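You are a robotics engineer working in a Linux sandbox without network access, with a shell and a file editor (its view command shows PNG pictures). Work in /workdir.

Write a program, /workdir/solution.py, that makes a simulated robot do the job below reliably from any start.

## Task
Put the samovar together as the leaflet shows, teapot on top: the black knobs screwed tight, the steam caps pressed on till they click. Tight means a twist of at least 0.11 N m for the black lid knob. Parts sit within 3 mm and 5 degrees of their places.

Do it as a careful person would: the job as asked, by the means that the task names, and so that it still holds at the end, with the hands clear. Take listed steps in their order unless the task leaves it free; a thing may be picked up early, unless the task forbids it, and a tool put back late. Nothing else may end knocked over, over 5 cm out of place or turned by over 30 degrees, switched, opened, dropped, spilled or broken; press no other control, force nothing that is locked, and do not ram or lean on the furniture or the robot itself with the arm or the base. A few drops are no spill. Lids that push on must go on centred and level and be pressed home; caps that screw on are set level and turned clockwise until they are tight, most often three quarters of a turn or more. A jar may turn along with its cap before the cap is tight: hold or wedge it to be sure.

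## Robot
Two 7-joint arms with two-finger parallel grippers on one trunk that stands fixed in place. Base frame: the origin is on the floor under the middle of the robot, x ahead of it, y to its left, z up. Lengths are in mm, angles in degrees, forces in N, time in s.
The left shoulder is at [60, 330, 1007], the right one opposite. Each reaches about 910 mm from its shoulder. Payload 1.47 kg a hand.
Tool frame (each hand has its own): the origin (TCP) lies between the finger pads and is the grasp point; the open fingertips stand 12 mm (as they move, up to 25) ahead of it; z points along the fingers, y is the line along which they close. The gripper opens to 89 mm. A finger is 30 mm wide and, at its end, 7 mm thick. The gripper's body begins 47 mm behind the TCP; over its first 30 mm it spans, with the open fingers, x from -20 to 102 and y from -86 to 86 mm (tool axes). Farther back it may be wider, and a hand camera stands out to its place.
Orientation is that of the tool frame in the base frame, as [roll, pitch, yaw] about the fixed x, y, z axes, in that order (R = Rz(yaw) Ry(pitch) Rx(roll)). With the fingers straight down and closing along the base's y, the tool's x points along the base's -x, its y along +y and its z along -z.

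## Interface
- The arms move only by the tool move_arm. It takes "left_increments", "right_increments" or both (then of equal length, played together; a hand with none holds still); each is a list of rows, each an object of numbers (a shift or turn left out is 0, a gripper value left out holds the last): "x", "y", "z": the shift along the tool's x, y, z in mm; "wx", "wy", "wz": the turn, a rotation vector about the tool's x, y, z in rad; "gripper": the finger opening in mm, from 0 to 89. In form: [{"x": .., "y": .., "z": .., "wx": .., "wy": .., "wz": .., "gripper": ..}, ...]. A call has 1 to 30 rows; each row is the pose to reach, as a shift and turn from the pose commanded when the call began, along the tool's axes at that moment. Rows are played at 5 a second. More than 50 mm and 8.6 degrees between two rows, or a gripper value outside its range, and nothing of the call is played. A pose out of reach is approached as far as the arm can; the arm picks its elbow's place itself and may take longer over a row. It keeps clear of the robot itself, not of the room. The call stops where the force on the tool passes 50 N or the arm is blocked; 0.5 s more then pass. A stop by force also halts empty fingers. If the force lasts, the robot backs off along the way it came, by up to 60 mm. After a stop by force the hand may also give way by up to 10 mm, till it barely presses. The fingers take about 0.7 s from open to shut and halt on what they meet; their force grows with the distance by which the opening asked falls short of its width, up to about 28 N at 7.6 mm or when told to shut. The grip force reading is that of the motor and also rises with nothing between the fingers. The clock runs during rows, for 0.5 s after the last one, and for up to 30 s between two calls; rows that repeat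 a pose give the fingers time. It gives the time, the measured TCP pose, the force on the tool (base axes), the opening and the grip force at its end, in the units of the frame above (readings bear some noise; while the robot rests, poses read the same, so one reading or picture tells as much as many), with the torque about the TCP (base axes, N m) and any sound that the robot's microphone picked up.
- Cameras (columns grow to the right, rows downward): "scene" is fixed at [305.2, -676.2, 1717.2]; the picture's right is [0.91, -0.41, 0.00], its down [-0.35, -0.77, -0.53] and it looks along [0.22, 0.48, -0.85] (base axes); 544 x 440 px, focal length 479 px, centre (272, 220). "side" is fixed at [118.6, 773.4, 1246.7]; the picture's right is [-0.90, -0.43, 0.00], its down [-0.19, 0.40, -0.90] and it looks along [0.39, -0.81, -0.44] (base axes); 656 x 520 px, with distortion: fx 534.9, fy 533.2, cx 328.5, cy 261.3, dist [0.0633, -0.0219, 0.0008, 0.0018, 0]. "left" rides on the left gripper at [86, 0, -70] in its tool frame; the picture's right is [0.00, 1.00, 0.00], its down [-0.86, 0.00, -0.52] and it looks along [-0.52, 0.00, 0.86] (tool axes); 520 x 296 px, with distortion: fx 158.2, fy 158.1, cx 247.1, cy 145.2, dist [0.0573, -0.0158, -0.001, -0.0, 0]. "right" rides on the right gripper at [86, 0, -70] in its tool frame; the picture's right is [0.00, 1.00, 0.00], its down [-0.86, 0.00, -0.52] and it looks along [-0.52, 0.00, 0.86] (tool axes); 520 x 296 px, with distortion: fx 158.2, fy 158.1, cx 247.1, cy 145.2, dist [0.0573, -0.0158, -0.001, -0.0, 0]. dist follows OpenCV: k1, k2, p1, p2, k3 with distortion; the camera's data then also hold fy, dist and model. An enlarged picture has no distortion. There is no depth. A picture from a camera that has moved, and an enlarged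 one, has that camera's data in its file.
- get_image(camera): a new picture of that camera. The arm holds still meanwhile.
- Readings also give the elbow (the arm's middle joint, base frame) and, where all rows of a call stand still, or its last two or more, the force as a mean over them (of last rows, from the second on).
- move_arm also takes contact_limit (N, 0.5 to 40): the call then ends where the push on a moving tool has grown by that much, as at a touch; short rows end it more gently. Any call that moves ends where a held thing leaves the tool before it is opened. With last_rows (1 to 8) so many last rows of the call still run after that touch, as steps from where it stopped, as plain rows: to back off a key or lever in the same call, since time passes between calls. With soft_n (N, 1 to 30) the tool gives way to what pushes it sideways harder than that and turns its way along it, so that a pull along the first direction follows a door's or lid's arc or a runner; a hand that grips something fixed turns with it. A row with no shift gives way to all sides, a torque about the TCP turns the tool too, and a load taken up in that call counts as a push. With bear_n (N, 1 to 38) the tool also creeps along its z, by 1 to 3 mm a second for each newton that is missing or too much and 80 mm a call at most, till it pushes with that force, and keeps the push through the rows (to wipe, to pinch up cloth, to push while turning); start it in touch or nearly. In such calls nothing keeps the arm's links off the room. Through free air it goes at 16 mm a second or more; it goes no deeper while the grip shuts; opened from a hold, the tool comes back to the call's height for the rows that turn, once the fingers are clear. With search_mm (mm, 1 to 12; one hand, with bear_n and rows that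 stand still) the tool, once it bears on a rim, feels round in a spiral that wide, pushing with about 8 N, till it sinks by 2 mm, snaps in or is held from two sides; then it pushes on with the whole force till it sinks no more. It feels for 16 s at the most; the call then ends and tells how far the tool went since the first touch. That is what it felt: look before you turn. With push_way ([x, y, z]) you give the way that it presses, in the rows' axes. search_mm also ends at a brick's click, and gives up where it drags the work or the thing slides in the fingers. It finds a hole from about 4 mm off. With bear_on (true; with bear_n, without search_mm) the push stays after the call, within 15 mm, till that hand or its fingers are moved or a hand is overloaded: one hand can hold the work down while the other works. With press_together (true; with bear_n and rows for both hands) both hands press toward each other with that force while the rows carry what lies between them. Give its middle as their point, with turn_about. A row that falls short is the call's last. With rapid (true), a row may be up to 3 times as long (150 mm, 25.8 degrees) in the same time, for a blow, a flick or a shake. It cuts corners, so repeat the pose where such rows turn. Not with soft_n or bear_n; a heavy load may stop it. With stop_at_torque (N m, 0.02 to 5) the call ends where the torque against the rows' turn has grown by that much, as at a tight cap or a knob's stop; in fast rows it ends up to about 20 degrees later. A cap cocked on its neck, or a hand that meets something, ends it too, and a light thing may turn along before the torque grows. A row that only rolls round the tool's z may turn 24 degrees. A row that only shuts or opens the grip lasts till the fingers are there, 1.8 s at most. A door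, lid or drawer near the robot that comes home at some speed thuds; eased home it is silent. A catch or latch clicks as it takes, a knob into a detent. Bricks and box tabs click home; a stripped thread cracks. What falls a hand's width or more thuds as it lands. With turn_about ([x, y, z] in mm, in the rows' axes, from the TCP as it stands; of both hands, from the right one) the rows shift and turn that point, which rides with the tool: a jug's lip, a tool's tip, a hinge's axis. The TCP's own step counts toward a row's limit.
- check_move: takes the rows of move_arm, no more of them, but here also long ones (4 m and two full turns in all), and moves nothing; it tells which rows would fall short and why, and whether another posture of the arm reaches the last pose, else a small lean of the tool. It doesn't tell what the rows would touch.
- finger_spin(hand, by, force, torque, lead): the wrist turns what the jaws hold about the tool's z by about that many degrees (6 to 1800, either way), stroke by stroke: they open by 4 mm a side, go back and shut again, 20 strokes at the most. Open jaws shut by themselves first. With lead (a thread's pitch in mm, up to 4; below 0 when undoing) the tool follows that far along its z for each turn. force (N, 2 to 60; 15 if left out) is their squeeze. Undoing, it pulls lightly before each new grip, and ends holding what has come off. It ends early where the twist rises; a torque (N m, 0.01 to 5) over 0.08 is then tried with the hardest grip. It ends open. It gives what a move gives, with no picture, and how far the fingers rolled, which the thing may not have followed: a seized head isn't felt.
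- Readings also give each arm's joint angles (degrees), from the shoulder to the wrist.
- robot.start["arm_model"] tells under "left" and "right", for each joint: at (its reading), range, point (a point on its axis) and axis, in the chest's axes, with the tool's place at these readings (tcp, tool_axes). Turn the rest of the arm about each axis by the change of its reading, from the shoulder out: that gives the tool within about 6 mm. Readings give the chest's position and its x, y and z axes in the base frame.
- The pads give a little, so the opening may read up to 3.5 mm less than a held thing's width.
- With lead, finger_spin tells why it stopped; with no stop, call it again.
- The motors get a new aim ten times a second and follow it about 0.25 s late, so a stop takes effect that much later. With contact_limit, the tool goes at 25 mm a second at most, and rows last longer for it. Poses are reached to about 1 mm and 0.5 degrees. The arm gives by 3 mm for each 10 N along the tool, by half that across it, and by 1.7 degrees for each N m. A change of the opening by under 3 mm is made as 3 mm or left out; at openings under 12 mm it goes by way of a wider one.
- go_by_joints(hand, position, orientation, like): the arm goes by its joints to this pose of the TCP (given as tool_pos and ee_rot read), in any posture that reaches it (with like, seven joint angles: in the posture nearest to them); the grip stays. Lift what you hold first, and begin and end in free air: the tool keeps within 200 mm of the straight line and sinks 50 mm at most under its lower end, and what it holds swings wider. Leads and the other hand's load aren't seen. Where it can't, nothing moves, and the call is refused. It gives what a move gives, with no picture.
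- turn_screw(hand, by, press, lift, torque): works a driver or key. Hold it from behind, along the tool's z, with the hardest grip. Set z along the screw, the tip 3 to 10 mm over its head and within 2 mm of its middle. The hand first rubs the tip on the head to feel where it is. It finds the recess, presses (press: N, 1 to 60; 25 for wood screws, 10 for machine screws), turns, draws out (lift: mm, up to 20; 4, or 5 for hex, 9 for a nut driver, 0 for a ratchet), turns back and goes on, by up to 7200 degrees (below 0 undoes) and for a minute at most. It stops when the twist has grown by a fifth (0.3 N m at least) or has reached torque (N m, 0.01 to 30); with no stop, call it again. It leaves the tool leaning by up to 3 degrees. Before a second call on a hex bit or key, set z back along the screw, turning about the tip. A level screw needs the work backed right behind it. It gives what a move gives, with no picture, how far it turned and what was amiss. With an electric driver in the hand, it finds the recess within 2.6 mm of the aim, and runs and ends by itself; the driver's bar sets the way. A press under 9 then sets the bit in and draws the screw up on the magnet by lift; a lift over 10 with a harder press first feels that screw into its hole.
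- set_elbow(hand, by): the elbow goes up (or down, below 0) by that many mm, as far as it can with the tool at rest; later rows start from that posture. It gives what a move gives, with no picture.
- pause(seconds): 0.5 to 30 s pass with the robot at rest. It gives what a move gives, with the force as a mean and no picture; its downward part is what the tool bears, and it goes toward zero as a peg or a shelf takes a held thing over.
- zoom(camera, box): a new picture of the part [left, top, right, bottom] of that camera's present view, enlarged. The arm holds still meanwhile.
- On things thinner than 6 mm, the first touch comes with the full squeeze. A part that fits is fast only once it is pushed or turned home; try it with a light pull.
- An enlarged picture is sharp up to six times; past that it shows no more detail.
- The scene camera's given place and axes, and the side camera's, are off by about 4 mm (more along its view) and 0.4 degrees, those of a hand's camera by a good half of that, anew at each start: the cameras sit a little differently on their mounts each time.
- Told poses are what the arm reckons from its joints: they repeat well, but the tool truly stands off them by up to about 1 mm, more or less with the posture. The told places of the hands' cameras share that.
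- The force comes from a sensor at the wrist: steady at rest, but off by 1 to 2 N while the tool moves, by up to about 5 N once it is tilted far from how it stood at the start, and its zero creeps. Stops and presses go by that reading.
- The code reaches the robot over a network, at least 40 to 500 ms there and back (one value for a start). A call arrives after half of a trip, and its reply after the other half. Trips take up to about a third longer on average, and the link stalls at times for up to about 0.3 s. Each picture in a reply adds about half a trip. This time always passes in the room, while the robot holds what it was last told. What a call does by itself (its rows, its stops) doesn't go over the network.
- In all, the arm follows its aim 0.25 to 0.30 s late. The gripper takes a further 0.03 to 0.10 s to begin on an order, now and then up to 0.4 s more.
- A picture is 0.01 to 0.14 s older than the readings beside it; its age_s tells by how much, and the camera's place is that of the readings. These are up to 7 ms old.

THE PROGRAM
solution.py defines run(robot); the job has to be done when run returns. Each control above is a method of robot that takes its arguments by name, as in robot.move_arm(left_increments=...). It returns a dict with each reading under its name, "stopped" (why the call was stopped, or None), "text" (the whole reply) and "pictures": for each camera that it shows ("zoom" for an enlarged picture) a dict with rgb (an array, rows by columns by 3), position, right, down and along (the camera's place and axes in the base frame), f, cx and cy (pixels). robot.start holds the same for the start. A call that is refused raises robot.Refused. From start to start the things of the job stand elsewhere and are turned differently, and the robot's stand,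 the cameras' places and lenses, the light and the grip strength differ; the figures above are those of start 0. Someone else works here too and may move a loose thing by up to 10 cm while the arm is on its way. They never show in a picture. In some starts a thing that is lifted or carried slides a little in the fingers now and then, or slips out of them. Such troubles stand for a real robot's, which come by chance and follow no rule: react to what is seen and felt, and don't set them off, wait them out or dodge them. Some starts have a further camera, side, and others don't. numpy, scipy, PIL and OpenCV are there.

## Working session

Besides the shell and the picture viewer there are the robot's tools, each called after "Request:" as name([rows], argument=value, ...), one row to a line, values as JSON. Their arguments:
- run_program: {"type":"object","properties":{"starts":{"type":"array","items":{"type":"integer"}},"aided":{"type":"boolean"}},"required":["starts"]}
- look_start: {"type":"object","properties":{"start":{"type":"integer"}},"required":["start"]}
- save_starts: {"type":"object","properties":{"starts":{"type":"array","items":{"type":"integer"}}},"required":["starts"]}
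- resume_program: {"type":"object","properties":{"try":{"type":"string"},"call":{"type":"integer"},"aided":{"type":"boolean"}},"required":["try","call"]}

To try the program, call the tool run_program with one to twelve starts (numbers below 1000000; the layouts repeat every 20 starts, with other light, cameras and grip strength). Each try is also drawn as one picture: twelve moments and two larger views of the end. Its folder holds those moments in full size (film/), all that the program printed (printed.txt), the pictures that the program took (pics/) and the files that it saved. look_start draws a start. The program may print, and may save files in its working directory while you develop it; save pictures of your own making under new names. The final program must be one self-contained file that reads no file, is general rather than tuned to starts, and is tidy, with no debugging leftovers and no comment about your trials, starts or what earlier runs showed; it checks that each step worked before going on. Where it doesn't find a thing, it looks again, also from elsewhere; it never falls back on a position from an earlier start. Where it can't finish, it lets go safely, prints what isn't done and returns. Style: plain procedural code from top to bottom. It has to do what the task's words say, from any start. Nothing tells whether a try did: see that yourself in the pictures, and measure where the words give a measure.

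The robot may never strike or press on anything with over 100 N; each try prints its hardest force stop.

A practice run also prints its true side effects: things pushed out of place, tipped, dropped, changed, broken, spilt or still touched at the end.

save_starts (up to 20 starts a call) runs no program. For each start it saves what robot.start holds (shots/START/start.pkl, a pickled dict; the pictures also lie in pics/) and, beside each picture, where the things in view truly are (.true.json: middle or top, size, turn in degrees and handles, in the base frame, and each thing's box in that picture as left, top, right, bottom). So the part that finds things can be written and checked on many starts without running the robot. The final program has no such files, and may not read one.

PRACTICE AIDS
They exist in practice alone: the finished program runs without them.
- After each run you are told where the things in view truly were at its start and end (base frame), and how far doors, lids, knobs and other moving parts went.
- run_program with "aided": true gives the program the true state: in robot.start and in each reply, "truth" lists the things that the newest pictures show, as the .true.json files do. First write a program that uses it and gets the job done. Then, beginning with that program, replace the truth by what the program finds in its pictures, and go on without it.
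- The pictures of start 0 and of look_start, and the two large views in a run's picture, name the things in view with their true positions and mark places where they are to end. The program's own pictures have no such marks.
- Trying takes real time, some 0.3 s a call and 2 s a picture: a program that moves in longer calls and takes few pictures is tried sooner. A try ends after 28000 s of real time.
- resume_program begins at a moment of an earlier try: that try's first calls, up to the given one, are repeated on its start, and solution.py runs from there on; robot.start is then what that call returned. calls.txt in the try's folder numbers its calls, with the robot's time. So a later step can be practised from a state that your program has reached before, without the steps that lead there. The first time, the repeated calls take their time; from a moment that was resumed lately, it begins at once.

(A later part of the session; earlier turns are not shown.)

```bash
cd /workdir; cat dev/d_arm.py
```

```text
# ---------------------------------------------------------------- the arms

TABLE_HEIGHT, TABLE_SIZE = 740.0, np.array([600, 1200])
AHEAD, UP = np.array([1.0, 0.0, 0.0]), np.array([0.0, 0.0, 1.0])
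UPPER_ARM, FOREARM, WRIST_OFFSET, HAND_LENGTH = 297.7, 351.2, 76.0, 247.0
SHORTEST, LONGEST = 215.0, 638.0
TRUNK_AT = (-90.0, 0.0)
WIDEST = 89.0
EASY_JOINTS = [-40, -25, -10, 115, 0, 88, 0]

cell = SimpleNamespace()


class Trouble(Exception):
    """A step did not go as planned."""


def downward(azimuth, tilt=0.0):
    """The fingers down, the camera toward the azimuth; a positive tilt raises the camera."""
    return turn(z=azimuth) @ turn(x=180) @ turn(y=tilt)


def fingertip(opening):
    return float(np.interp(opening, [0, 15, 30, 50, 70, 89], [24.5, 25.6, 25.2, 23.0, 18.8, 12.4]))


def note(reply):
    for hand, arm in cell.arms.items():
        arm.pose = shift(*reply[hand + "_tool_pos"])
        arm.pose[:3, :3] = Rotation.from_euler("xyz", reply[hand + "_ee_rot"], degrees=True).as_matrix()
        arm.opening, arm.joints = reply[hand + "_opening"], np.array(reply[hand + "_joint angles"], float)
        arm.force = np.array(reply.get(hand + "_mean force", reply[hand + "_contact_force"]), float)
        arm.torque, arm.elbow = np.array(reply[hand + "_torque"], float), reply[hand + "_elbow"]
    cell.heard += str(reply.get("heard") or "")
    return reply


def order(control, **arguments):
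    try:
        return note(getattr(cell.robot, control)(**arguments))
    except cell.robot.Refused as refusal:
        raise Trouble(f"the robot refused a move: {refusal}") from None


def between(start, end, stride=40.0, angle=8.0):
    step = difference(start, end)
    count = max(1, int(np.ceil(max(length(step[:3]) / stride, length(step[3:]) / angle))))
    return [moved(start, step * (index + 1) / count) for index in range(count)]


def play(arm, corners, stride=40.0, opening=None, **options):
    """Send the tool straight from pose to pose, until something stops it. Gives the last reply."""
    poses = [pose for start, end in zip([arm.aim] + corners, corners) for pose in between(start, end, stride)]
    for first in range(0, len(poses), 20):
        rows = []
        for pose in poses[first:first + 20]:
            step = difference(np.eye(4), inverse(arm.aim) @ pose)
            rows.append(dict(zip(("x", "y", "z", "wx", "wy", "wz"), np.r_[step[:3], np.radians(step[3:])].tolist())))
            if opening is not None:
                rows[-1]["gripper"] = float(opening)
        reply = order("move_arm", **{arm.hand + "_increments": rows}, **options)
        miss = difference(pose, arm.pose)
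        if reply["stopped"] or abs(miss).max() > 15:
            arm.aim = arm.pose
            break
        if "contact_limit" in options:
            arm.aim = pose
        else:
            arm.aim = moved(pose, 0.4 * miss) if abs(miss).max() < 1.2 else arm.pose
    return reply


def glide(arm, *corners, **options):
    """A move through free air."""
    reply = play(arm, [*corners, corners[-1]], **options)
    if not reply["stopped"] and 1.5 < abs(difference(corners[-1], arm.pose)).max() < 15:
        reply = play(arm, [corners[-1]] * 2)
    if reply["stopped"]:
        arm.knocked = "force" in reply["stopped"]
        if arm.knocked:
            arm.shunned.append(corners[-1])
        raise Trouble(reply["stopped"].split(";")[0])
    if abs(difference(corners[-1], arm.pose)).max() > 4:
        arm.shunned.append(corners[-1])
        higher = raised(arm.pose, 60)
        if not arm.way_out and free_gap(arm, higher, arm.opening, scenery(arm.load)) > 5:
            arm.way_out = [higher]
        raise Trouble(f"the {arm.hand} hand fell short")


def fingers(arm, opening):
    order("move_arm", **{arm.hand + "_increments": [{"gripper": float(min(opening, WIDEST))}]})


# ---------------------------------------------------------------- reach and room

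def square_to(axis, vector):
    """The direction of a vector's part at right angles to an axis."""
    part = vector - (vector @ axis) * axis
    return part / length(part)


def posture(arm, pose):
    """The wrist's distance from the shoulder, its roll and bend, and places along the wrist and forearm."""
    axis = pose[:3, 2]
    flange = pose[:3, 3] - HAND_LENGTH * axis
    side = square_to(axis, flange - arm.shoulder)
    wrist = flange - WRIST_OFFSET * side
    span = length(wrist - arm.shoulder)
    way = (wrist - arm.shoulder) / span
    along = (UPPER_ARM ** 2 - FOREARM ** 2 + span ** 2) / (2 * span)
    elbow = arm.shoulder + along * way + np.sqrt(max(UPPER_ARM ** 2 - along ** 2, 0)) * square_to(way, UP)
    roll = np.degrees(np.arccos(np.clip(side @ pose[:3, 0], -1, 1)))
    bend = np.degrees(np.arctan2((wrist - elbow) @ side, (wrist - elbow) @ axis))
    return span, roll, bend, np.vstack([flange, np.linspace(wrist, elbow, 8)])


def body_gap(arm, pose, joints):
    """How far places along an arm are from the trunk, and they and its camera from the other arm's shoulder."""
    other = arm.shoulder * (1, -1, 1)
    return min(np.linalg.norm(joints[:, :2] - TRUNK_AT, axis=1).min() - 110,
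               np.linalg.norm(joints - other, axis=1).min() - 200, length(place(pose, (93, 0, -85)) - other) - 155)


def strain(arm, pose):
    """What a pose costs the arm: nothing in the middle of its range, endless outside it."""
    span, roll, bend, joints = posture(arm, pose)
    across, gap = -arm.side * pose[1, 3], body_gap(arm, pose, joints)
    if not SHORTEST <= span <= LONGEST or roll > 163 or bend < 5 or pose[0, 3] < 170 or gap < 20:
        return np.inf
    failed = any(length(pose[:3, 3] - other[:3, 3]) < 50 and abs(pose - other)[:3, :3].max() < 0.35
                 for other in arm.shunned)
    return (max(span - 570, 290 - span, 0) / 12 + max(roll - 130, 0) / 6 + max(35 - bend, 0) / 5
            + max(across - 100, 0) / 15 + max(80 - gap, 0) / 6 + 30 * failed)


def hand_boxes(opening):
    """The gripper in the tool frame, as boxes (x, y and z from and to) and how far each is rounded out."""
    tip, half = fingertip(opening), opening / 2
    finger = [(-15, 15, half, half + 7, tip - 40, tip, 0),
              (-8, 8, half + 7, half + 12, tip - 40, tip - 9, 0),
              (-18, 18, half + 2, half + 24, tip - 56, tip - 38, 0),
              (-8, 8, 12, min(88, half + 54), -92, tip - 52, 0)]
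    body = [(-24, 24, -56, 56, -80, -47, 0), (-38, 38, -45, 45, -155, -80, 0), (-57, -30, -20, 20, -120, -80, 0),
            (38, 85, -20, 20, -130, -90, 0), (93, 93, -12, 12, -85, -85, 20), (0, 0, 0, 0, -255, -190, 45)]
    return np.array(finger + [(a, b, -d, -c, *rest) for a, b, c, d, *rest in finger] + body, float)


def box_gap(pose, boxes, balls):
    """How far the boxes at a pose are from the nearest of the balls (x, y, z, radius), up to 30 mm."""
    low, high, rounding = boxes[:, 0:6:2], boxes[:, 1:6:2], boxes[:, 6]
    local = (balls[:, :3] - pose[:3, 3]) @ pose[:3, :3]
    near = ((local > low.min(0) - 50) & (local < high.max(0) + 50)).all(1)
    beyond = np.maximum(low - local[near, None], local[near, None] - high)
    gaps = np.linalg.norm(beyond.clip(0), axis=2) + beyond.max(2).clip(None, 0) - rounding - balls[near, 3:]
    return gaps.min(initial=30.0)


def extent(pose, boxes, way):
    """How far along a direction the boxes at a pose reach."""
    local = way @ pose[:3, :3]
    return way @ pose[:3, 3] + (np.maximum(boxes[:, 0:6:2] * local, boxes[:, 1:6:2] * local).sum(1) + boxes[:, 6]).max()


def from_edge(point):
    """How far inside the table's outline a point is."""
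    return np.minimum(point[:2] - cell.top[0], cell.top[1] - point[:2]).min()


def table_gap(pose, boxes):
    """How far the boxes are from the table's top and from the wall behind it."""
    return min(-extent(pose, boxes, -UP) - cell.table, cell.top[1, 0] + 15 - extent(pose, boxes, AHEAD))


def part_box(name):
    return np.r_[np.column_stack([CLOUDS[name].min(0), CLOUDS[name].max(0)]).ravel(), 0][None]


def balls_of(name, pose, radius=0.0):
    return np.column_stack([place(pose, CLOUDS[name]), np.full(len(CLOUDS[name]), radius)])


def others(*without):
    return [thing for thing in cell.things if thing.pose is not None and all(thing is not each for each in without)]


def fitted(name):
    return next(thing for thing in cell.things if thing.name == name and thing.fitted)


def scenery(*without):
    """Small balls all over what stands about; larger ones where its place is known less well."""
    balls = [balls_of(thing.name, thing.pose, 0 if thing.fitted else 6) for thing in others(*without)]
    return np.vstack(balls + [np.zeros((1, 4))])


def arm_gap(arm, pose, opening, balls):
    joints = posture(arm, pose)[3]
    tall = balls[balls[:, 2] > joints[:, 2].min() - 100]
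    forearm = np.linalg.norm(tall[:, None, :3] - joints, axis=2).min(initial=200) - 62
    return min(box_gap(pose, hand_boxes(opening), balls), forearm, body_gap(arm, pose, joints))


def free_gap(arm, pose, opening, balls):
    """How far the arm and its load are from the table and the balls. The higher a load is carried, the farther it
    should keep from the table's edge."""
    gaps = [arm_gap(arm, pose, opening, balls), table_gap(pose, hand_boxes(opening))]
    if arm.load:
        box = part_box(arm.load.name)
        gaps += [box_gap(pose @ arm.hold, box, balls), table_gap(pose @ arm.hold, box)]
        lack = 0.65 * (-extent(pose @ arm.hold, box, -UP) - cell.table) - from_edge(pose[:3, 3])
        gaps += [10 - min(lack / 150, 1)] if lack > 0 else []
    return min(gaps)


# ---------------------------------------------------------------- travelling

# Steps aside at the ends of a route: back along the tool, outward, round the shoulder and up.
SIDESTEPS = ((0, 0, 0, 0), (45, 0, 0, 35), (0, -70, 0, 10), (0, 0, 9, 10), (0, 0, -9, 10), (0, 60, 0, 10),
             (60, 0, 0, 0), (0, 0, 3.5, 5), (0, 0, -3.5, 5))


def to_polar(arm, pose):
    """Distance and heading from the shoulder, height, and the tool's spin and lean as seen from there."""
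    offset = pose[:3, 3] - arm.shoulder
    local = turn(z=-bearing(offset)) @ pose @ turn(x=180)
    swing = np.cross(UP, local[:3, 2])
    swing *= lean(local) / max(length(swing), 1e-9)
    return np.r_[length(offset[:2]), bearing(offset), pose[2, 3], bearing((turn(*-swing) @ local)[:3, 0]), swing[:2]]


def from_polar(arm, values):
    """The pose for such values, drawn in or pushed out to where the arm reaches."""
    distance, heading, height, spin = values[:4]
    for _ in range(6):
        pose = (shift(*arm.shoulder[:2], height) @ turn(z=heading) @ shift(x=distance) @ turn(*values[4:])
                @ downward(spin))
        span = posture(arm, pose)[0]
        if SHORTEST <= span <= LONGEST:
            break
        distance += np.clip(span, SHORTEST + 2, LONGEST - 2) - span
    return pose


def late_rise(start, end, distance):
    """Two corners that keep a load low until it is within a distance of the end."""
    far = length([end[0] - start[0], np.radians(end[1] - start[1]) * end[0]])
    foot = end + (start - end) * distance / max(far, distance)
    return [np.r_[foot[:2], height, foot[3:]] for height in (start[2], end[2])]


def routes(arm, goal, sidesteps):
    """Ways to a goal round the shoulder, with a step aside at each end: the low ones first, then higher ones and
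    ones nearer the robot."""
    ends = np.array([to_polar(arm, pose) for pose in (arm.pose, goal)])
    aside = np.array([to_polar(arm, backed(pose, back)) + (*step, 0, 0, 0)
                      for pose, (back, *step) in zip((arm.pose, goal), sidesteps)])
    roll = arm.joints[6] * arm.side
    ends[0, 3] = roll + wrap(ends[0, 3] - roll)
    aside[:, 3] = ends[:, 3] + wrap(aside[:, 3] - ends[:, 3])
    lowest = aside[:, 2].min()
    for height in [lowest] + [level for level in cell.table + np.arange(110, 520, 45) if level > lowest + 15]:
        shapes = [(distance, 0, 0) for distance in (np.inf, 480, 340)]
        if arm.load and aside[1, 2] > height + 30:
            shapes = [*product((np.inf, 480), (180, 130), (0, 30, 65)), shapes[0]]
        for distance, late, above in shapes:
            over = [np.r_[end[:2], max(end[2] + more, height), end[3:]] for end, more in zip(aside, (0, above))]
            near = [np.r_[min(end[0], distance), end[1:]] for end in over]
            rise = late_rise(*near, late) if late else []
            corners = [ends[0], aside[0], over[0], near[0], *rise, near[1], over[1], aside[1], ends[1]]
            poses = []
            for start, end in zip(corners, corners[1:]):
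                step = end - start
                far = length([step[0], np.radians(step[1]) * max(start[0], end[0]), step[2]])
                count = int(np.ceil(max(far / 32, length([step[1] + step[3], *step[4:]]) / 7) - 0.01))
                poses += [from_polar(arm, start + step * (index + 1) / count) for index in range(count)]
            yield poses[:-1] + [goal]


def free_route(arm, goal, opening):
    """The first route that keeps well clear of everything, or else the one that keeps clearest."""
    def gap_at(pose):
        key = pose.round(2).tobytes()
        if key not in known:
            known[key] = free_gap(arm, pose, opening, balls) if posture(arm, pose)[0] < LONGEST + 3 else -np.inf
        return known[key]

    balls, known = scenery(arm.load), {}
    wanted = min(25, *(free_gap(arm, end, opening, balls) - 1 for end in (arm.pose, goal)))
    best, best_gap = None, min(wanted, 4) - 3
    for sidesteps in sorted(product(SIDESTEPS, repeat=2), key=lambda pair: sum(map(any, pair))):
        for poses in routes(arm, goal, sidesteps):
            gap = wanted
            for pose in poses[:-1]:
                gap = min(gap, gap_at(pose))
                if gap <= best_gap:
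                    break
            if gap > best_gap:
                best, best_gap = poses, gap
            if gap == wanted:
                return best
        if best_gap >= min(wanted - 2, 9):
            break
    if best is None:
        arm.shunned.append(goal)
        raise Trouble(f"there is no free way for the {arm.hand} hand")
    return best


def raise_elbow(arm):
    """Left to itself the elbow sinks to the side: the shoulder winds up and the forearm sweeps low over the table."""
    lack = posture(arm, arm.pose)[3][-1, 2] - arm.elbow[2]
    if lack > (6 if abs(arm.joints[2]) < 90 else 60):
        order("set_elbow", hand=arm.hand, by=float(lack))


def travel(arm, goal, opening=None):
    """Bring the tool to a pose; the other arm makes room first."""
    if cell.working and cell.working is not arm:
        park(cell.working)
    cell.working, arm.way_out = arm, None
    route = free_route(arm, goal, max(arm.opening, opening or 0))
    for stage in np.array_split(route, (len(route) + 5) // 6):
        glide(arm, *stage, opening=opening)
        raise_elbow(arm)


def wound(arm):
    return abs(arm.joints[2]) > 40


def unwind(arm):
    """Go back into the easy posture. Tells whether the arm found a way."""
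    angles = Rotation.from_matrix(arm.pose[:3, :3]).as_euler("xyz", degrees=True)
    try:
        order("go_by_joints", hand=arm.hand, position=arm.pose[:3, 3].tolist(), orientation=angles.tolist(),
              like=EASY_JOINTS)
    except Trouble:
        return False
    arm.aim = arm.pose
    return True


def park(arm):
    """Take the hand out to the side, with the arm in an easy posture."""
    for distance, heading in ((380, 50), (440, 40), (400, 60)):
        travel(arm, from_polar(arm, np.array([distance, heading * arm.side, cell.table + 360, 0, 0, 0])))
        if not wound(arm) or unwind(arm):
            break
    cell.working = None
```

```bash
cd /workdir; cat dev/h_work.py
```

```text
# ---------------------------------------------------------------- taking and putting

NUDGES = ((0, 0), (0, 0), (0, 1), (0, -1), (1, 0), (-1, 0), (1.4, 1.4), (-1.4, -1.4), (1.4, -1.4), (-1.4, 1.4))


def spin_freedom(thing):
    return 0 if SYMMETRY[thing.name] == ROUND and lean(thing.pose) < 10 else 4


def locate(arm, thing):
    """Look closely at a thing that is about to be taken and correct its pose. Tells whether it was there."""
    view, cover = look_at(arm, place(thing.pose, CLOUDS[thing.name]), 16), screens(arm, thing)
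    lying = lean(thing.pose) > 10
    freedom = (3, 3, 4, 3, 3) if aloft(thing.name, thing.pose) else (6, 6, 1.5, 4, 4) if lying else (6, 6, 0.3, 0, 0)
    pose, share = fit(view, SHAPES[thing.name], thing.pose, (*freedom, spin_freedom(thing)), cover, 14)
    pose = true_spin(view, thing.name, pose, cover)
    there = share > (0.55 if thing.seated else 0.45) and length(difference(thing.pose, pose)[3:]) < 20
    if there:
        thing.pose = pose
    return there


def check_hold(arm):
    """See how the load sits between the fingers. Tells whether it could be made out there."""
    name, pose = arm.load.name, arm.pose @ arm.hold
    view, cover = look_at(arm, place(pose, CLOUDS[name]), 12), screens(arm, arm.load)
    about = arm.pose @ shift(*place(arm.hold, arm.grip.contact))
    best, best_share = pose, 0.38
    for swing, reach in ((0, 9), (0, 0), (8, 9), (-8, 9), (18, 9), (-18, 9)):
        guess = about @ turn(y=swing) @ inverse(about) @ pose
        found, share = fit(view, SHAPES[name], guess, (2, 0.5, 2, 0.7, 4, 2), cover, reach, about)
        if share > best_share:
            best, best_share = found, share
        if share > 0.58:
            break
    if best is not pose:
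        arm.hold = inverse(arm.pose) @ true_spin(view, name, best, cover)
    return best is not pose


def take(move):
    """Go to a thing and close the fingers on it."""
    def miss(reason):
        arm.shunned.append(arm.aim)
        thing.missing, thing.seated = True, False
        raise Trouble(reason)

    arm, thing, grip = move.arm, move.thing, move.grip
    thing.pose, arm.grip = move.end if thing.seated else move.start, grip
    if wound(arm):
        park(arm)
    travel(arm, thing.pose @ grip.over, grip.wide)
    if not locate(arm, thing):
        miss("it is not where it was")
    arm.way_out = [thing.pose @ grip.near, thing.pose @ grip.over]
    glide(arm, *arm.way_out[::-1])
    if play(arm, [thing.pose @ grip.pose] * 2, contact_limit=3)["stopped"]:
        miss("the fingers met something")
    fingers(arm, 0)
    if not grip.least < arm.opening < grip.width + 3:
        miss("the fingers did not close on it")
    arm.hold, arm.shut = inverse(arm.pose) @ thing.pose, arm.opening
    arm.hold[1, 3] -= place(arm.hold, grip.contact)[1]


def lift(arm, thing, tool):
    """Draw the load away from where it stood; off the samovar, go on up until it is clear of that."""
    arm.load, arm.knocked, arm.way_out, thing.seated, thing.lifted = thing, False, [tool], False, True
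    cloud, balls = place(tool @ arm.hold, CLOUDS[thing.name]), scenery(thing)
    beside = balls[cKDTree(cloud[:, :2]).query(balls[:, :2])[0] < 5, 2]
    rise = beside.max(initial=0) + 12 - cloud[:, 2].min()
    if rise > 0 and thing.pose[2, 3] > cell.table + 60:
        arm.way_out.append(raised(tool, rise))
    glide(arm, *arm.way_out)
    arm.way_out = arm.way_out[-1:]
    check_hold(arm)


def let_go(arm):
    """Open the fingers and draw the hand back."""
    if arm.load:
        arm.load.pose, arm.load = arm.pose @ arm.hold, None
    arm.way_out = [backed(arm.aim, length(arm.grip.near[:3, 3] - arm.grip.pose[:3, 3]) + 25)]
    fingers(arm, arm.grip.slack)
    glide(arm, *arm.way_out)


def set_down(arm, pose):
    """Put the load on the table."""
    thing = arm.load
    travel(arm, raised(pose, LIFT) @ inverse(arm.hold))
    if check_hold(arm):
        glide(arm, raised(pose, 15) @ inverse(arm.hold))
    play(arm, [raised(pose, -8) @ inverse(arm.hold)], 5, contact_limit=2)
    let_go(arm)
    upright = shift(*thing.pose[:3, 3]) @ turn(z=bearing(thing.pose[:3, 0]))
    thing.pose = resting(thing.name, upright if lean(thing.pose) < 20 else thing.pose)


def sight(arm, goal):
    """Look at the parts that are to take the load and correct their poses. Gives the correction."""
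    guides = [thing for thing in cell.things if thing.fitted and thing.name in goal.guides]
    about = shift(*goal.mouth)
    solids = [item for thing in guides for item in posed(SHAPES[thing.name], inverse(about) @ thing.pose)]
    view, cover = look_at(arm, place(about, ring(goal.span, 0, 10)), 6), screens(arm, *guides)
    on_lid = "lid" in goal.guides
    body, freedom = (solids[:1], (2, 2, 1.5, 0, 0, 0)) if on_lid else (solids, (2, 2, 0.6, 0, 0, goal.name == "pan"))
    for heights, reach in (([0], 5), ([0, -5, 5], 9)):
        pose, share = best_fit(view, body, [raised(about, height) for height in heights], freedom,
                               cover + posed(solids[len(body):], about), reach)
        if share > 0.5:
            break
    if share < 0.42:
        raise Trouble("the samovar is not where it was")
    turned = fit_spin(view, solids, pose, cover, (0, -2.5, 2.5, -5, 5)) if on_lid else None
    pose = pose if turned is None else turned
    drift = pose @ inverse(about)
    for thing in cell.things:
        if thing.fitted and (thing.name in goal.guides or "boiler" in goal.guides):
            thing.pose = raised(drift @ thing.pose, goal.mouth[2] - pose[2, 3])
    goal.mouth = np.r_[pose[:2, 3], goal.mouth[2]]
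    return drift


def inward(goal, seat):
    """A small shift from a seat toward the chimney's axis, so that the play of stacked parts does not add up."""
    if not goal.play:
        return np.zeros(2)
    offset = np.mean([fitted(name).pose[:2, 3] for name in ("tube", "lid", "crown")], axis=0) - seat[:2, 3]
    return offset * min(0.6, goal.play / max(length(offset), 1e-6))


def steady_force(arm):
    order("pause", seconds=0.5)
    return arm.force


def caught(arm, goal, hanging):
    """Whether the load has caught and lifts what it went into. If so, it is lowered until it no longer does."""
    for count in range(12):
        if (hanging - steady_force(arm)) @ goal.way < 0.9:
            break
        play(arm, [drawn_out(goal, arm.aim, -1.5)] * 2)
    return count > 0


def slide_home(arm, goal, seat):
    """Line the load up before its seat and slide it in; where it catches, look again and try a little to the side.
    Gives the seat as it was seen."""
    def tool(distance, aside=(0, 0)):
        across = np.column_stack([AHEAD, np.cross(goal.way, AHEAD)]) @ (aside + inward(goal, seat))
        return shift(*across) @ drawn_out(goal, seat, distance) @ inverse(arm.hold)

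    def shortfall():
        return ((arm.pose @ arm.hold)[:3, 3] - seat[:3, 3]) @ goal.way

    height, cell.heard = seat[2, 3], ""
    travel(arm, peeking(goal, tool(goal.entry + 15)))
    for nudge in NUDGES:
        seat = sight(arm, goal) @ raised(seat, height - seat[2, 3])
        if goal.peek:
            glide(arm, tool(goal.entry + 15))
        if not check_hold(arm):
            raise Trouble("it is not in the fingers as it should be")
        arm.way_out = [tool(goal.entry + 15, nudge)]
        glide(arm, tool(goal.entry + 8, nudge), tool(goal.entry + 3, nudge))
        hanging = steady_force(arm)
        for force in (4, 8):
            play(arm, [tool(-goal.beyond, nudge)], 8, contact_limit=force)
            if arm.opening < 3:
                raise Trouble("it left the fingers")
            if caught(arm, goal, hanging):
                return seat
            if not -1.5 < shortfall() < goal.near:
                check_hold(arm)
            if shortfall() < goal.near or "snap" in cell.heard:
                return seat
            if shortfall() > goal.entry - 4:
                break
        glide(arm, drawn_out(goal, arm.aim, 4))
        if caught(arm, goal, hanging):
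            return seat
        clear = drawn_out(goal, arm.aim, goal.entry + 15 - shortfall())
        glide(arm, clear, peeking(goal, clear))
    raise Trouble("it does not slide home")


def seen_pose(arm, thing):
    """How a part that has been let go sits in its seat."""
    view, cover = look_at(arm, place(thing.pose, CLOUDS[thing.name])), screens(arm, thing)
    pose, share = fit(view, SHAPES[thing.name], thing.pose, (2, 2, 1.5, 1, 1, spin_freedom(thing)), cover, 5)
    if share < 0.4:
        raise Trouble("it is not to be seen in its seat")
    return true_spin(view, thing.name, pose, cover)


def inspect(arm, thing):
    """Check a part in its seat and note where it came to rest; knobs and caps have no play on the lid."""
    error = difference(thing.pose, seen_pose(arm, thing))
    if length(error[:2]) > 3.5 or abs(error[2]) > 2.5 or length(error[3:]) > 4:
        raise Trouble("it does not sit right")
    if thing.name not in ("knob", "cap"):
        thing.pose = moved(thing.pose, error * [1, 1, 0, 0, 0, 1])
```

```bash
cd /workdir; cat dev/g_plan.py
```

```text
# ---------------------------------------------------------------- choosing a hand and a grip

TILTS = (0, 8, -8, 16, -16, 24, -24, 32, -32, 40)
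STEEPEST = 61
LIFT = 45


def pinch(contact, width, depth, azimuths=(0,), tilts=TILTS, offset=0):
    """Where the pads take a part, how far apart, how much lower they reach, how the hand may stand, and how far
    from their middle they take it."""
    return SimpleNamespace(**locals())


def part(title, *pinches):
    """The last of the pinches also serves to stand the part up when it has fallen over."""
    return SimpleNamespace(**locals())


PARTS = {
    "plug": part("tap plug", pinch((0, 0, 47), 35.7, 12, (90,))),
    "pan": part("ash pan", pinch((54, 0, 9.6), 16.5, 7, (180,), (62,)),
                pinch((-8, 0, 11), 50.6, 7.5, (0, 180), (0, 12, -12, 24))),
    "tube": part("fire tube", pinch((0, 0, 132), 44, 18), pinch((0, 0, 110), 44, 0, tilts=())),
    "basket": part("charcoal basket", pinch((0, 0, 108), 42.6, 4.5)),
    "lid": part("samovar lid", pinch((0, 0, 23), 52, 9, range(0, 180, 15))),
    "knob": part("lid knob", pinch((0, 0, 19), 23, 8, offset=7)),
    "cap": part("steam cap", pinch((0, 0, 8), 16, 5.5)),
    "crown": part("teapot crown", pinch((0, 0, 49), 85, 12), pinch((0, 0, 12), 52, 0, tilts=())),
    "teapot": part("teapot", pinch((0, 0, 59), 55, 5, range(0, 360, 15))),
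    "strainer": part("tea strainer", pinch((0, 0, 40), 53, 4.5)),
    "teapot lid": part("teapot lid", pinch((0, 0, 22), 16, 7.5), pinch((0, 0, 8), 53, 0, tilts=())),
}


def alike(name, pose):
    """The poses in which a part looks as it does at this one."""
    count, ends = SYMMETRY[name], [pose]
    if name == "tube" and lean(pose) > 45:
        ends.append(pose @ shift(z=HEIGHTS[name]) @ turn(x=180))
    return [end @ turn(z=index * 360 / count) for end in ends for index in range(count)]


def upright_grip(name, spot, pose):
    """The tool's poses in a part's frame: at the part, drawn back from it, raised to look at it, and lifting it.
    Also how wide the fingers open to take it and to let it go, and the least that they may close to."""
    near = backed(pose, spot.depth + 14)
    over = raised(near, max(HEIGHTS[name] + 22 - place(near, [0, 0, fingertip(spot.width)])[2], 0))
    return SimpleNamespace(pose=pose, near=near, over=over, away=raised(pose, LIFT), contact=np.array(spot.contact),
                           width=spot.width, wide=min(spot.width + 16, WIDEST), slack=min(spot.width + 7, WIDEST),
                           least=spot.width - 5)


def fallen_grip(name, contact, width, pose, least, room=40):
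    """The same for a part that lies: the tool comes and goes along its own axis, with the fingers clear of it all."""
    near = backed(pose, width / 2 + 26)
    wide = min(2 * abs(place(inverse(pose), CLOUDS[name])[:, 1]).max() + 14, width + room, WIDEST)
    return SimpleNamespace(pose=pose, near=near, over=backed(near, 20), away=backed(pose, LIFT),
                           contact=np.array(contact), width=width, wide=wide, slack=wide, least=least)


def keeps_off(name, grip):
    """Whether only the pads touch the part."""
    return all(box_gap(grip.pose, hand_boxes(grip.width + slack), balls_of(name, np.eye(4))) > gap
               for slack, gap in ((6, 1.5), (16, 3)))


def grips(name):
    """The ways to hold an upright part, each with its cost."""
    for spot in PARTS[name].pinches:
        for tilt, azimuth in product(spot.tilts, spot.azimuths):
            sine, cosine = abs(np.sin(np.radians(tilt))), np.cos(np.radians(tilt))
            inward = min(15, spot.depth / max(2 * sine, 1e-6))
            along, overlap = np.sign(tilt) * (15 - inward) or spot.offset, (spot.depth - inward * sine) / cosine
            pose = shift(*spot.contact) @ downward(azimuth, tilt) @ shift(along, 0, overlap - fingertip(spot.width))
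            grip = upright_grip(name, spot, pose)
            if keeps_off(name, grip):
                yield abs(tilt) / 5, grip


def slanted_grips(name, tilt):
    """The ways to hold a fallen part with the tool at an angle to its axis, each with its cost."""
    spot = PARTS[name].pinches[-1]
    for azimuth, along, overlap in product(spot.azimuths, (0, 5, 10, -5, -10), (12, 7, 4, 2.5)):
        pose = shift(*spot.contact) @ downward(azimuth, tilt) @ shift(-along, 0, overlap - fingertip(spot.width))
        grip = fallen_grip(name, spot.contact, spot.width, pose, spot.width - 5)
        if keeps_off(name, grip):
            yield abs(along) / 3 + 24 / overlap, grip


def rough_grips(thing, roll):
    """The ways to pinch a fallen part just as it lies, with the tool leaning sideways by an angle; with their costs."""
    cloud, back = place(thing.pose, CLOUDS[thing.name]), inverse(thing.pose)
    for share, azimuth, tilt in product((0.5, 0.15, 0.85), range(0, 360, 15), (0, 12, -12, 24, -24, 40, -40, 55, 65)):
        middle = place(thing.pose, (0, 0, share * HEIGHTS[thing.name]))
        tip = shift(*middle[:2], max(middle[2] - 12, cloud[:, 2].min() + 3 + abs(roll) / 2.5))
        tip = tip @ downward(azimuth, tilt) @ turn(x=roll) @ shift(15 * np.sign(tilt))
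        local = place(inverse(tip), cloud)
        held = local[(abs(local[:, 0]) < 15) & (local[:, 2] < 0), 1]
        if len(held) and np.ptp(held) < WIDEST - 10 and place(inverse(tip), middle)[2] < -2:
            width, pose = np.ptp(held), back @ tip @ shift(y=(held.min() + held.max()) / 2)
            grip = fallen_grip(thing.name, place(back, middle), width, backed(pose, fingertip(width)), 3, 16)
            if keeps_off(thing.name, grip):
                yield abs(tilt) / 5 + abs(roll) + width / 3 + abs(share - 0.5) * 30, grip


def drawn_out(goal, pose, distance):
    return shift(*(goal.way * distance)) @ pose


def peeking(goal, tool):
    """The tool moved on past a goal, so that its camera sees that behind a wide load."""
    return shift(*(-goal.peek * tool[:2, 0] / length(tool[:2, 0]))) @ tool


def crowding(arm, poses, opening, balls):
    """What it costs to have the hand so near to other things."""
    if min(table_gap(pose, hand_boxes(opening)) for pose in poses) < 1:
        return np.inf
    gap = 14
    for pose in poses:
        gap = min(gap, arm_gap(arm, pose, opening, balls))
        if gap < 1:
            return np.inf
    return (14 - gap) ** 2 / 8


def start_stations(pose, grip):
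    return [pose @ tool for tool in (grip.pose, grip.near, grip.over, grip.away)]


def end_stations(goal, pose, grip):
    way_in = [drawn_out(goal, pose, distance) @ grip.pose for distance in np.linspace(0, goal.entry + 15, 3)]
    return way_in + [pose @ grip.near, backed(pose @ grip.near, 25), peeking(goal, way_in[-1])]


def best_start(arm, poses, grip, balls):
    """Of the poses in which a part may be thought to stand the cheapest to take it in with a grip, after its cost."""
    options = [(max(strain(arm, tool) for tool in start_stations(pose, grip)), pose) for pose in poses
               if table_gap(pose @ grip.pose, hand_boxes(grip.width)) > 0]
    return cheapest(options, lambda pose: (crowding(arm, start_stations(pose, grip), grip.wide, balls), pose))


def best_end(arm, name, goal, poses, grip, balls):
    """Of a part's poses at a goal the cheapest to bring it to with a grip, after its cost."""
    def cost(pose):
        astray = 0 if goal.side is None else abs(wrap(bearing((pose @ grip.pose)[:3, 0]) - goal.side))
        return max(strain(arm, tool) for tool in end_stations(goal, pose, grip)) + (astray / 12) ** 2

    def room(pose):
        if box_gap(drawn_out(goal, pose, goal.entry + 15), part_box(name), balls) < 5:
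            return np.inf, pose
        return crowding(arm, end_stations(goal, pose, grip), grip.slack, balls), pose

    return cheapest([(cost(pose), pose) for pose in poses], room)


def ways_home(name, goal, balls):
    """The hands and grips that can bring a part to a goal, each with its cost and the part's pose there."""
    ways = []
    for cost, grip in grips(name):
        for arm in cell.arms.values():
            more, end = best_end(arm, name, goal, alike(name, goal.pose), grip, balls)
            if end is not None:
                ways.append((cost + more, SimpleNamespace(arm=arm, grip=grip, goal=goal, end=end)))
    return ways


def best_move(thing, pose, ways, balls):
    """The best of those ways for a thing that stands at a pose, or None."""
    def rate(way):
        cost, start = best_start(way.arm, alike(thing.name, pose), way.grip, balls)
        return cost, SimpleNamespace(thing=thing, start=start, **vars(way))

    return cheapest(ways, rate)[1]


def spot_goal(pose):
    return SimpleNamespace(host=None, pose=pose, entry=0, way=UP, side=None, peek=0)


def free_spots(thing, facing, near, balls):
    """Poses on the table, turned like facing, with room round them; those next to a point come first."""
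    low = balls[balls[:, 2] < cell.table + HEIGHTS[thing.name] + 60]
    taken = cKDTree(low[:, :2])
    grid = np.stack(np.meshgrid(np.arange(-300, 301, 20), np.arange(-400, 401, 20)), -1).reshape(-1, 2)
    tried = []
    for spot in near[:2] + grid[np.argsort(np.linalg.norm(grid, axis=1))]:
        pose = shift(*spot, cell.table) @ turn(z=bearing(facing[:3, 0]))
        foot = place(pose, CLOUDS[thing.name][::7])[:, :2]
        if (all(length(spot - other) > 25 for other in tried) and from_edge(spot) > 45
                and taken.query(foot)[0].min() > 24 and taken.query(spot)[0] > 30):
            tried.append(spot)
            yield pose


def moves_home(thing, goal, balls):
    """The move that takes a thing to its goal, or two with a stop on the table between them, or none."""
    ways = ways_home(thing.name, goal, balls)
    direct = best_move(thing, thing.pose, ways, balls)
    if direct or not ways:
        return [direct] if direct else []
    for spot in islice(free_spots(thing, goal.pose, drawn_out(goal, goal.pose, goal.entry + 30)[:3, 3], balls), 40):
        second = best_move(thing, spot, ways, balls)
        first = second and best_move(thing, thing.pose, ways_home(thing.name, spot_goal(spot), balls), balls)
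        if first:
            return [first, second]
    return []


def room_left(moves, balls):
    """How far the balls are from the hands and their loads at the ends of such moves."""
    gaps = []
    for move in moves:
        tools = start_stations(move.start, move.grip) + end_stations(move.goal, move.end, move.grip)
        gaps += [arm_gap(move.arm, tool, move.grip.wide, balls) for tool in tools]
        gaps += [box_gap(tool @ inverse(move.grip.pose), part_box(move.thing.name), balls) for tool in tools[4:7]]
    return min(gaps)


def handy_spots(arm, thing, balls):
    """Free spots on the table; first those at an easy distance from the shoulder, toward the thing."""
    heading = bearing(thing.pose[:3, 3] - arm.shoulder)
    return free_spots(thing, np.eye(4), place(shift(*arm.shoulder) @ turn(z=heading), (430, 0, 0)), balls)


def way_down(arm):
    """A free spot on the table, as a pose, to which a hand can bring its load upright."""
    thing, balls = arm.load, scenery(arm.load)
    poses = [spot @ turn(z=angle) for spot in islice(handy_spots(arm, thing, balls), 20) for angle in range(0, 360, 30)]
    pose = best_end(arm, thing.name, spot_goal(None), poses, arm.grip, balls)[1]
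    if pose is None:
        raise Trouble("there is no place to put it down")
    return pose


def laid_at(name, spot, attitude):
    return resting(name, shift(*spot[:3, 3] - place(attitude, CLOUDS[name].mean(0))) @ attitude)


def turning_move(thing, lying, arm, grip, tilt, balls):
    """A move that takes a fallen part with a grip and puts it down with the tool at a tilt, after its cost."""
    cost, start = best_start(arm, alike(thing.name, lying), grip, balls)
    if start is None:
        return np.inf, None
    goal, poses, balls = spot_goal(None), [], scenery(thing)
    for spot, azimuth in product(islice(handy_spots(arm, thing, balls), 30), range(0, 360, 30)):
        pose = laid_at(thing.name, spot, downward(azimuth, tilt) @ inverse(grip.pose))
        drop = max(2 - table_gap(pose @ grip.pose, hand_boxes(grip.width)), 0)
        if drop < 14:
            poses.append(raised(pose, drop))
    more, end = best_end(arm, thing.name, goal, poses, grip, balls)
    if end is None:
        return np.inf, None
    drop = end[2, 3] - resting(thing.name, end)[2, 3]
    return cost + more + drop, SimpleNamespace(arm=arm, thing=thing, grip=grip, goal=goal, start=start, end=end)


def tipping_angle(name):
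    """How far a part can lean and still fall back on its foot."""
    cloud = CLOUDS[name] - CLOUDS[name].mean(0)
    heights = [-place(turn(x=angle), cloud)[:, 2].min() for angle in range(100)]
    return int(np.argmax(np.diff(heights, append=0) < 0))


def standing_move(thing, lying, balls):
    """The best move that stands a lying part up or lays an upturned one on its side, or None."""
    slope, steady, options = lean(lying), 0.6 * tipping_angle(thing.name), []
    for tilt in slope + np.array([-34, -29, -22, -12, 0, 15]):
        left = max(tilt - STEEPEST, 0)
        if left < steady or slope > 120:
            penalty = 12 * left / steady if left < steady else 40 + abs(left - 90) / 3
            options += [(penalty + cost, (arm, grip, tilt - left))
                        for cost, grip in slanted_grips(thing.name, tilt) for arm in cell.arms.values()]
    return cheapest(options, lambda choice: turning_move(thing, lying, *choice, balls))[1]


def righting(thing, balls):
    """The move that stands a fallen part up, else one that lays it where that can be done, or none."""
    def carry(choice):
        arm, grip = choice
        cost, end = best_end(arm, thing.name, goal, [goal.pose], grip, scenery(thing))
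        return cost, SimpleNamespace(arm=arm, thing=thing, grip=grip, goal=goal, start=thing.pose, end=end)

    move = standing_move(thing, thing.pose, balls)
    if move:
        return [move]
    options = [(cost + best_start(arm, [thing.pose], grip, balls)[0], (arm, grip))
               for roll in (0, 15, -15) for cost, grip in rough_grips(thing, roll) for arm in cell.arms.values()]
    cost, (arm, _) = min(options, key=lambda option: option[0], default=(np.inf, (None, None)))
    spots = islice(handy_spots(arm, thing, scenery(thing)), 0, 120, 3) if cost < np.inf else ()
    for spot, angle in product(spots, (0, 70, -70)):
        angle += bearing(spot[:3, 3] - arm.shoulder) - bearing(thing.pose[:3, 2])
        goal = spot_goal(laid_at(thing.name, spot, turn(z=angle) @ thing.pose))
        move = cheapest(options, carry)[1]
        if move and standing_move(thing, goal.pose, scenery(thing)):
            return [move]
    return []


def move_aside(thing, moves):
    """The move that takes a thing out of the way of those moves, or none."""
    balls = scenery(thing)
    if lean(thing.pose) > 10:
        return righting(thing, balls)
    spots = (spot for spot in free_spots(thing, thing.pose, thing.pose[:3, 3], balls)
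             if length(spot[:2, 3] - cell.boiler.pose[:2, 3]) > 200 and spot[0, 3] < cell.boiler.pose[0, 3] + 60
             and from_edge(spot[:3, 3]) > 80 and room_left(moves, balls_of(thing.name, spot)) > 28)
    for spot in islice(spots, 12):
        move = best_move(thing, thing.pose, ways_home(thing.name, spot_goal(spot), balls), balls)
        if move:
            return [move]
    return []


def next_move(thing, goal):
    """What to move now so that a thing gets to its goal: itself, or another part that is in the way."""
    def plan(*ignored):
        balls = scenery(thing, *ignored)
        moves = moves_home(thing, goal, balls) if lean(thing.pose) < steepest else []
        return moves or (righting(thing, balls) if lean(thing.pose) > 10 else [])

    steepest = 50 if aloft(thing.name, thing.pose) else 10
    moves = plan()
    if moves:
        return moves[0]
    movable = [other for other in others(thing) if other.name in PARTS and not other.fitted]
    moves = plan(*movable)
    gaps = [room_left(moves, balls_of(other.name, other.pose, 6)) if moves else np.inf for other in movable]
    for index in np.argsort(gaps):
        aside = gaps[index] < 20 and move_aside(movable[index], moves)
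        if aside:
            return aside[0]
    raise Trouble("no hand can take it as it lies and bring it to its place")
```

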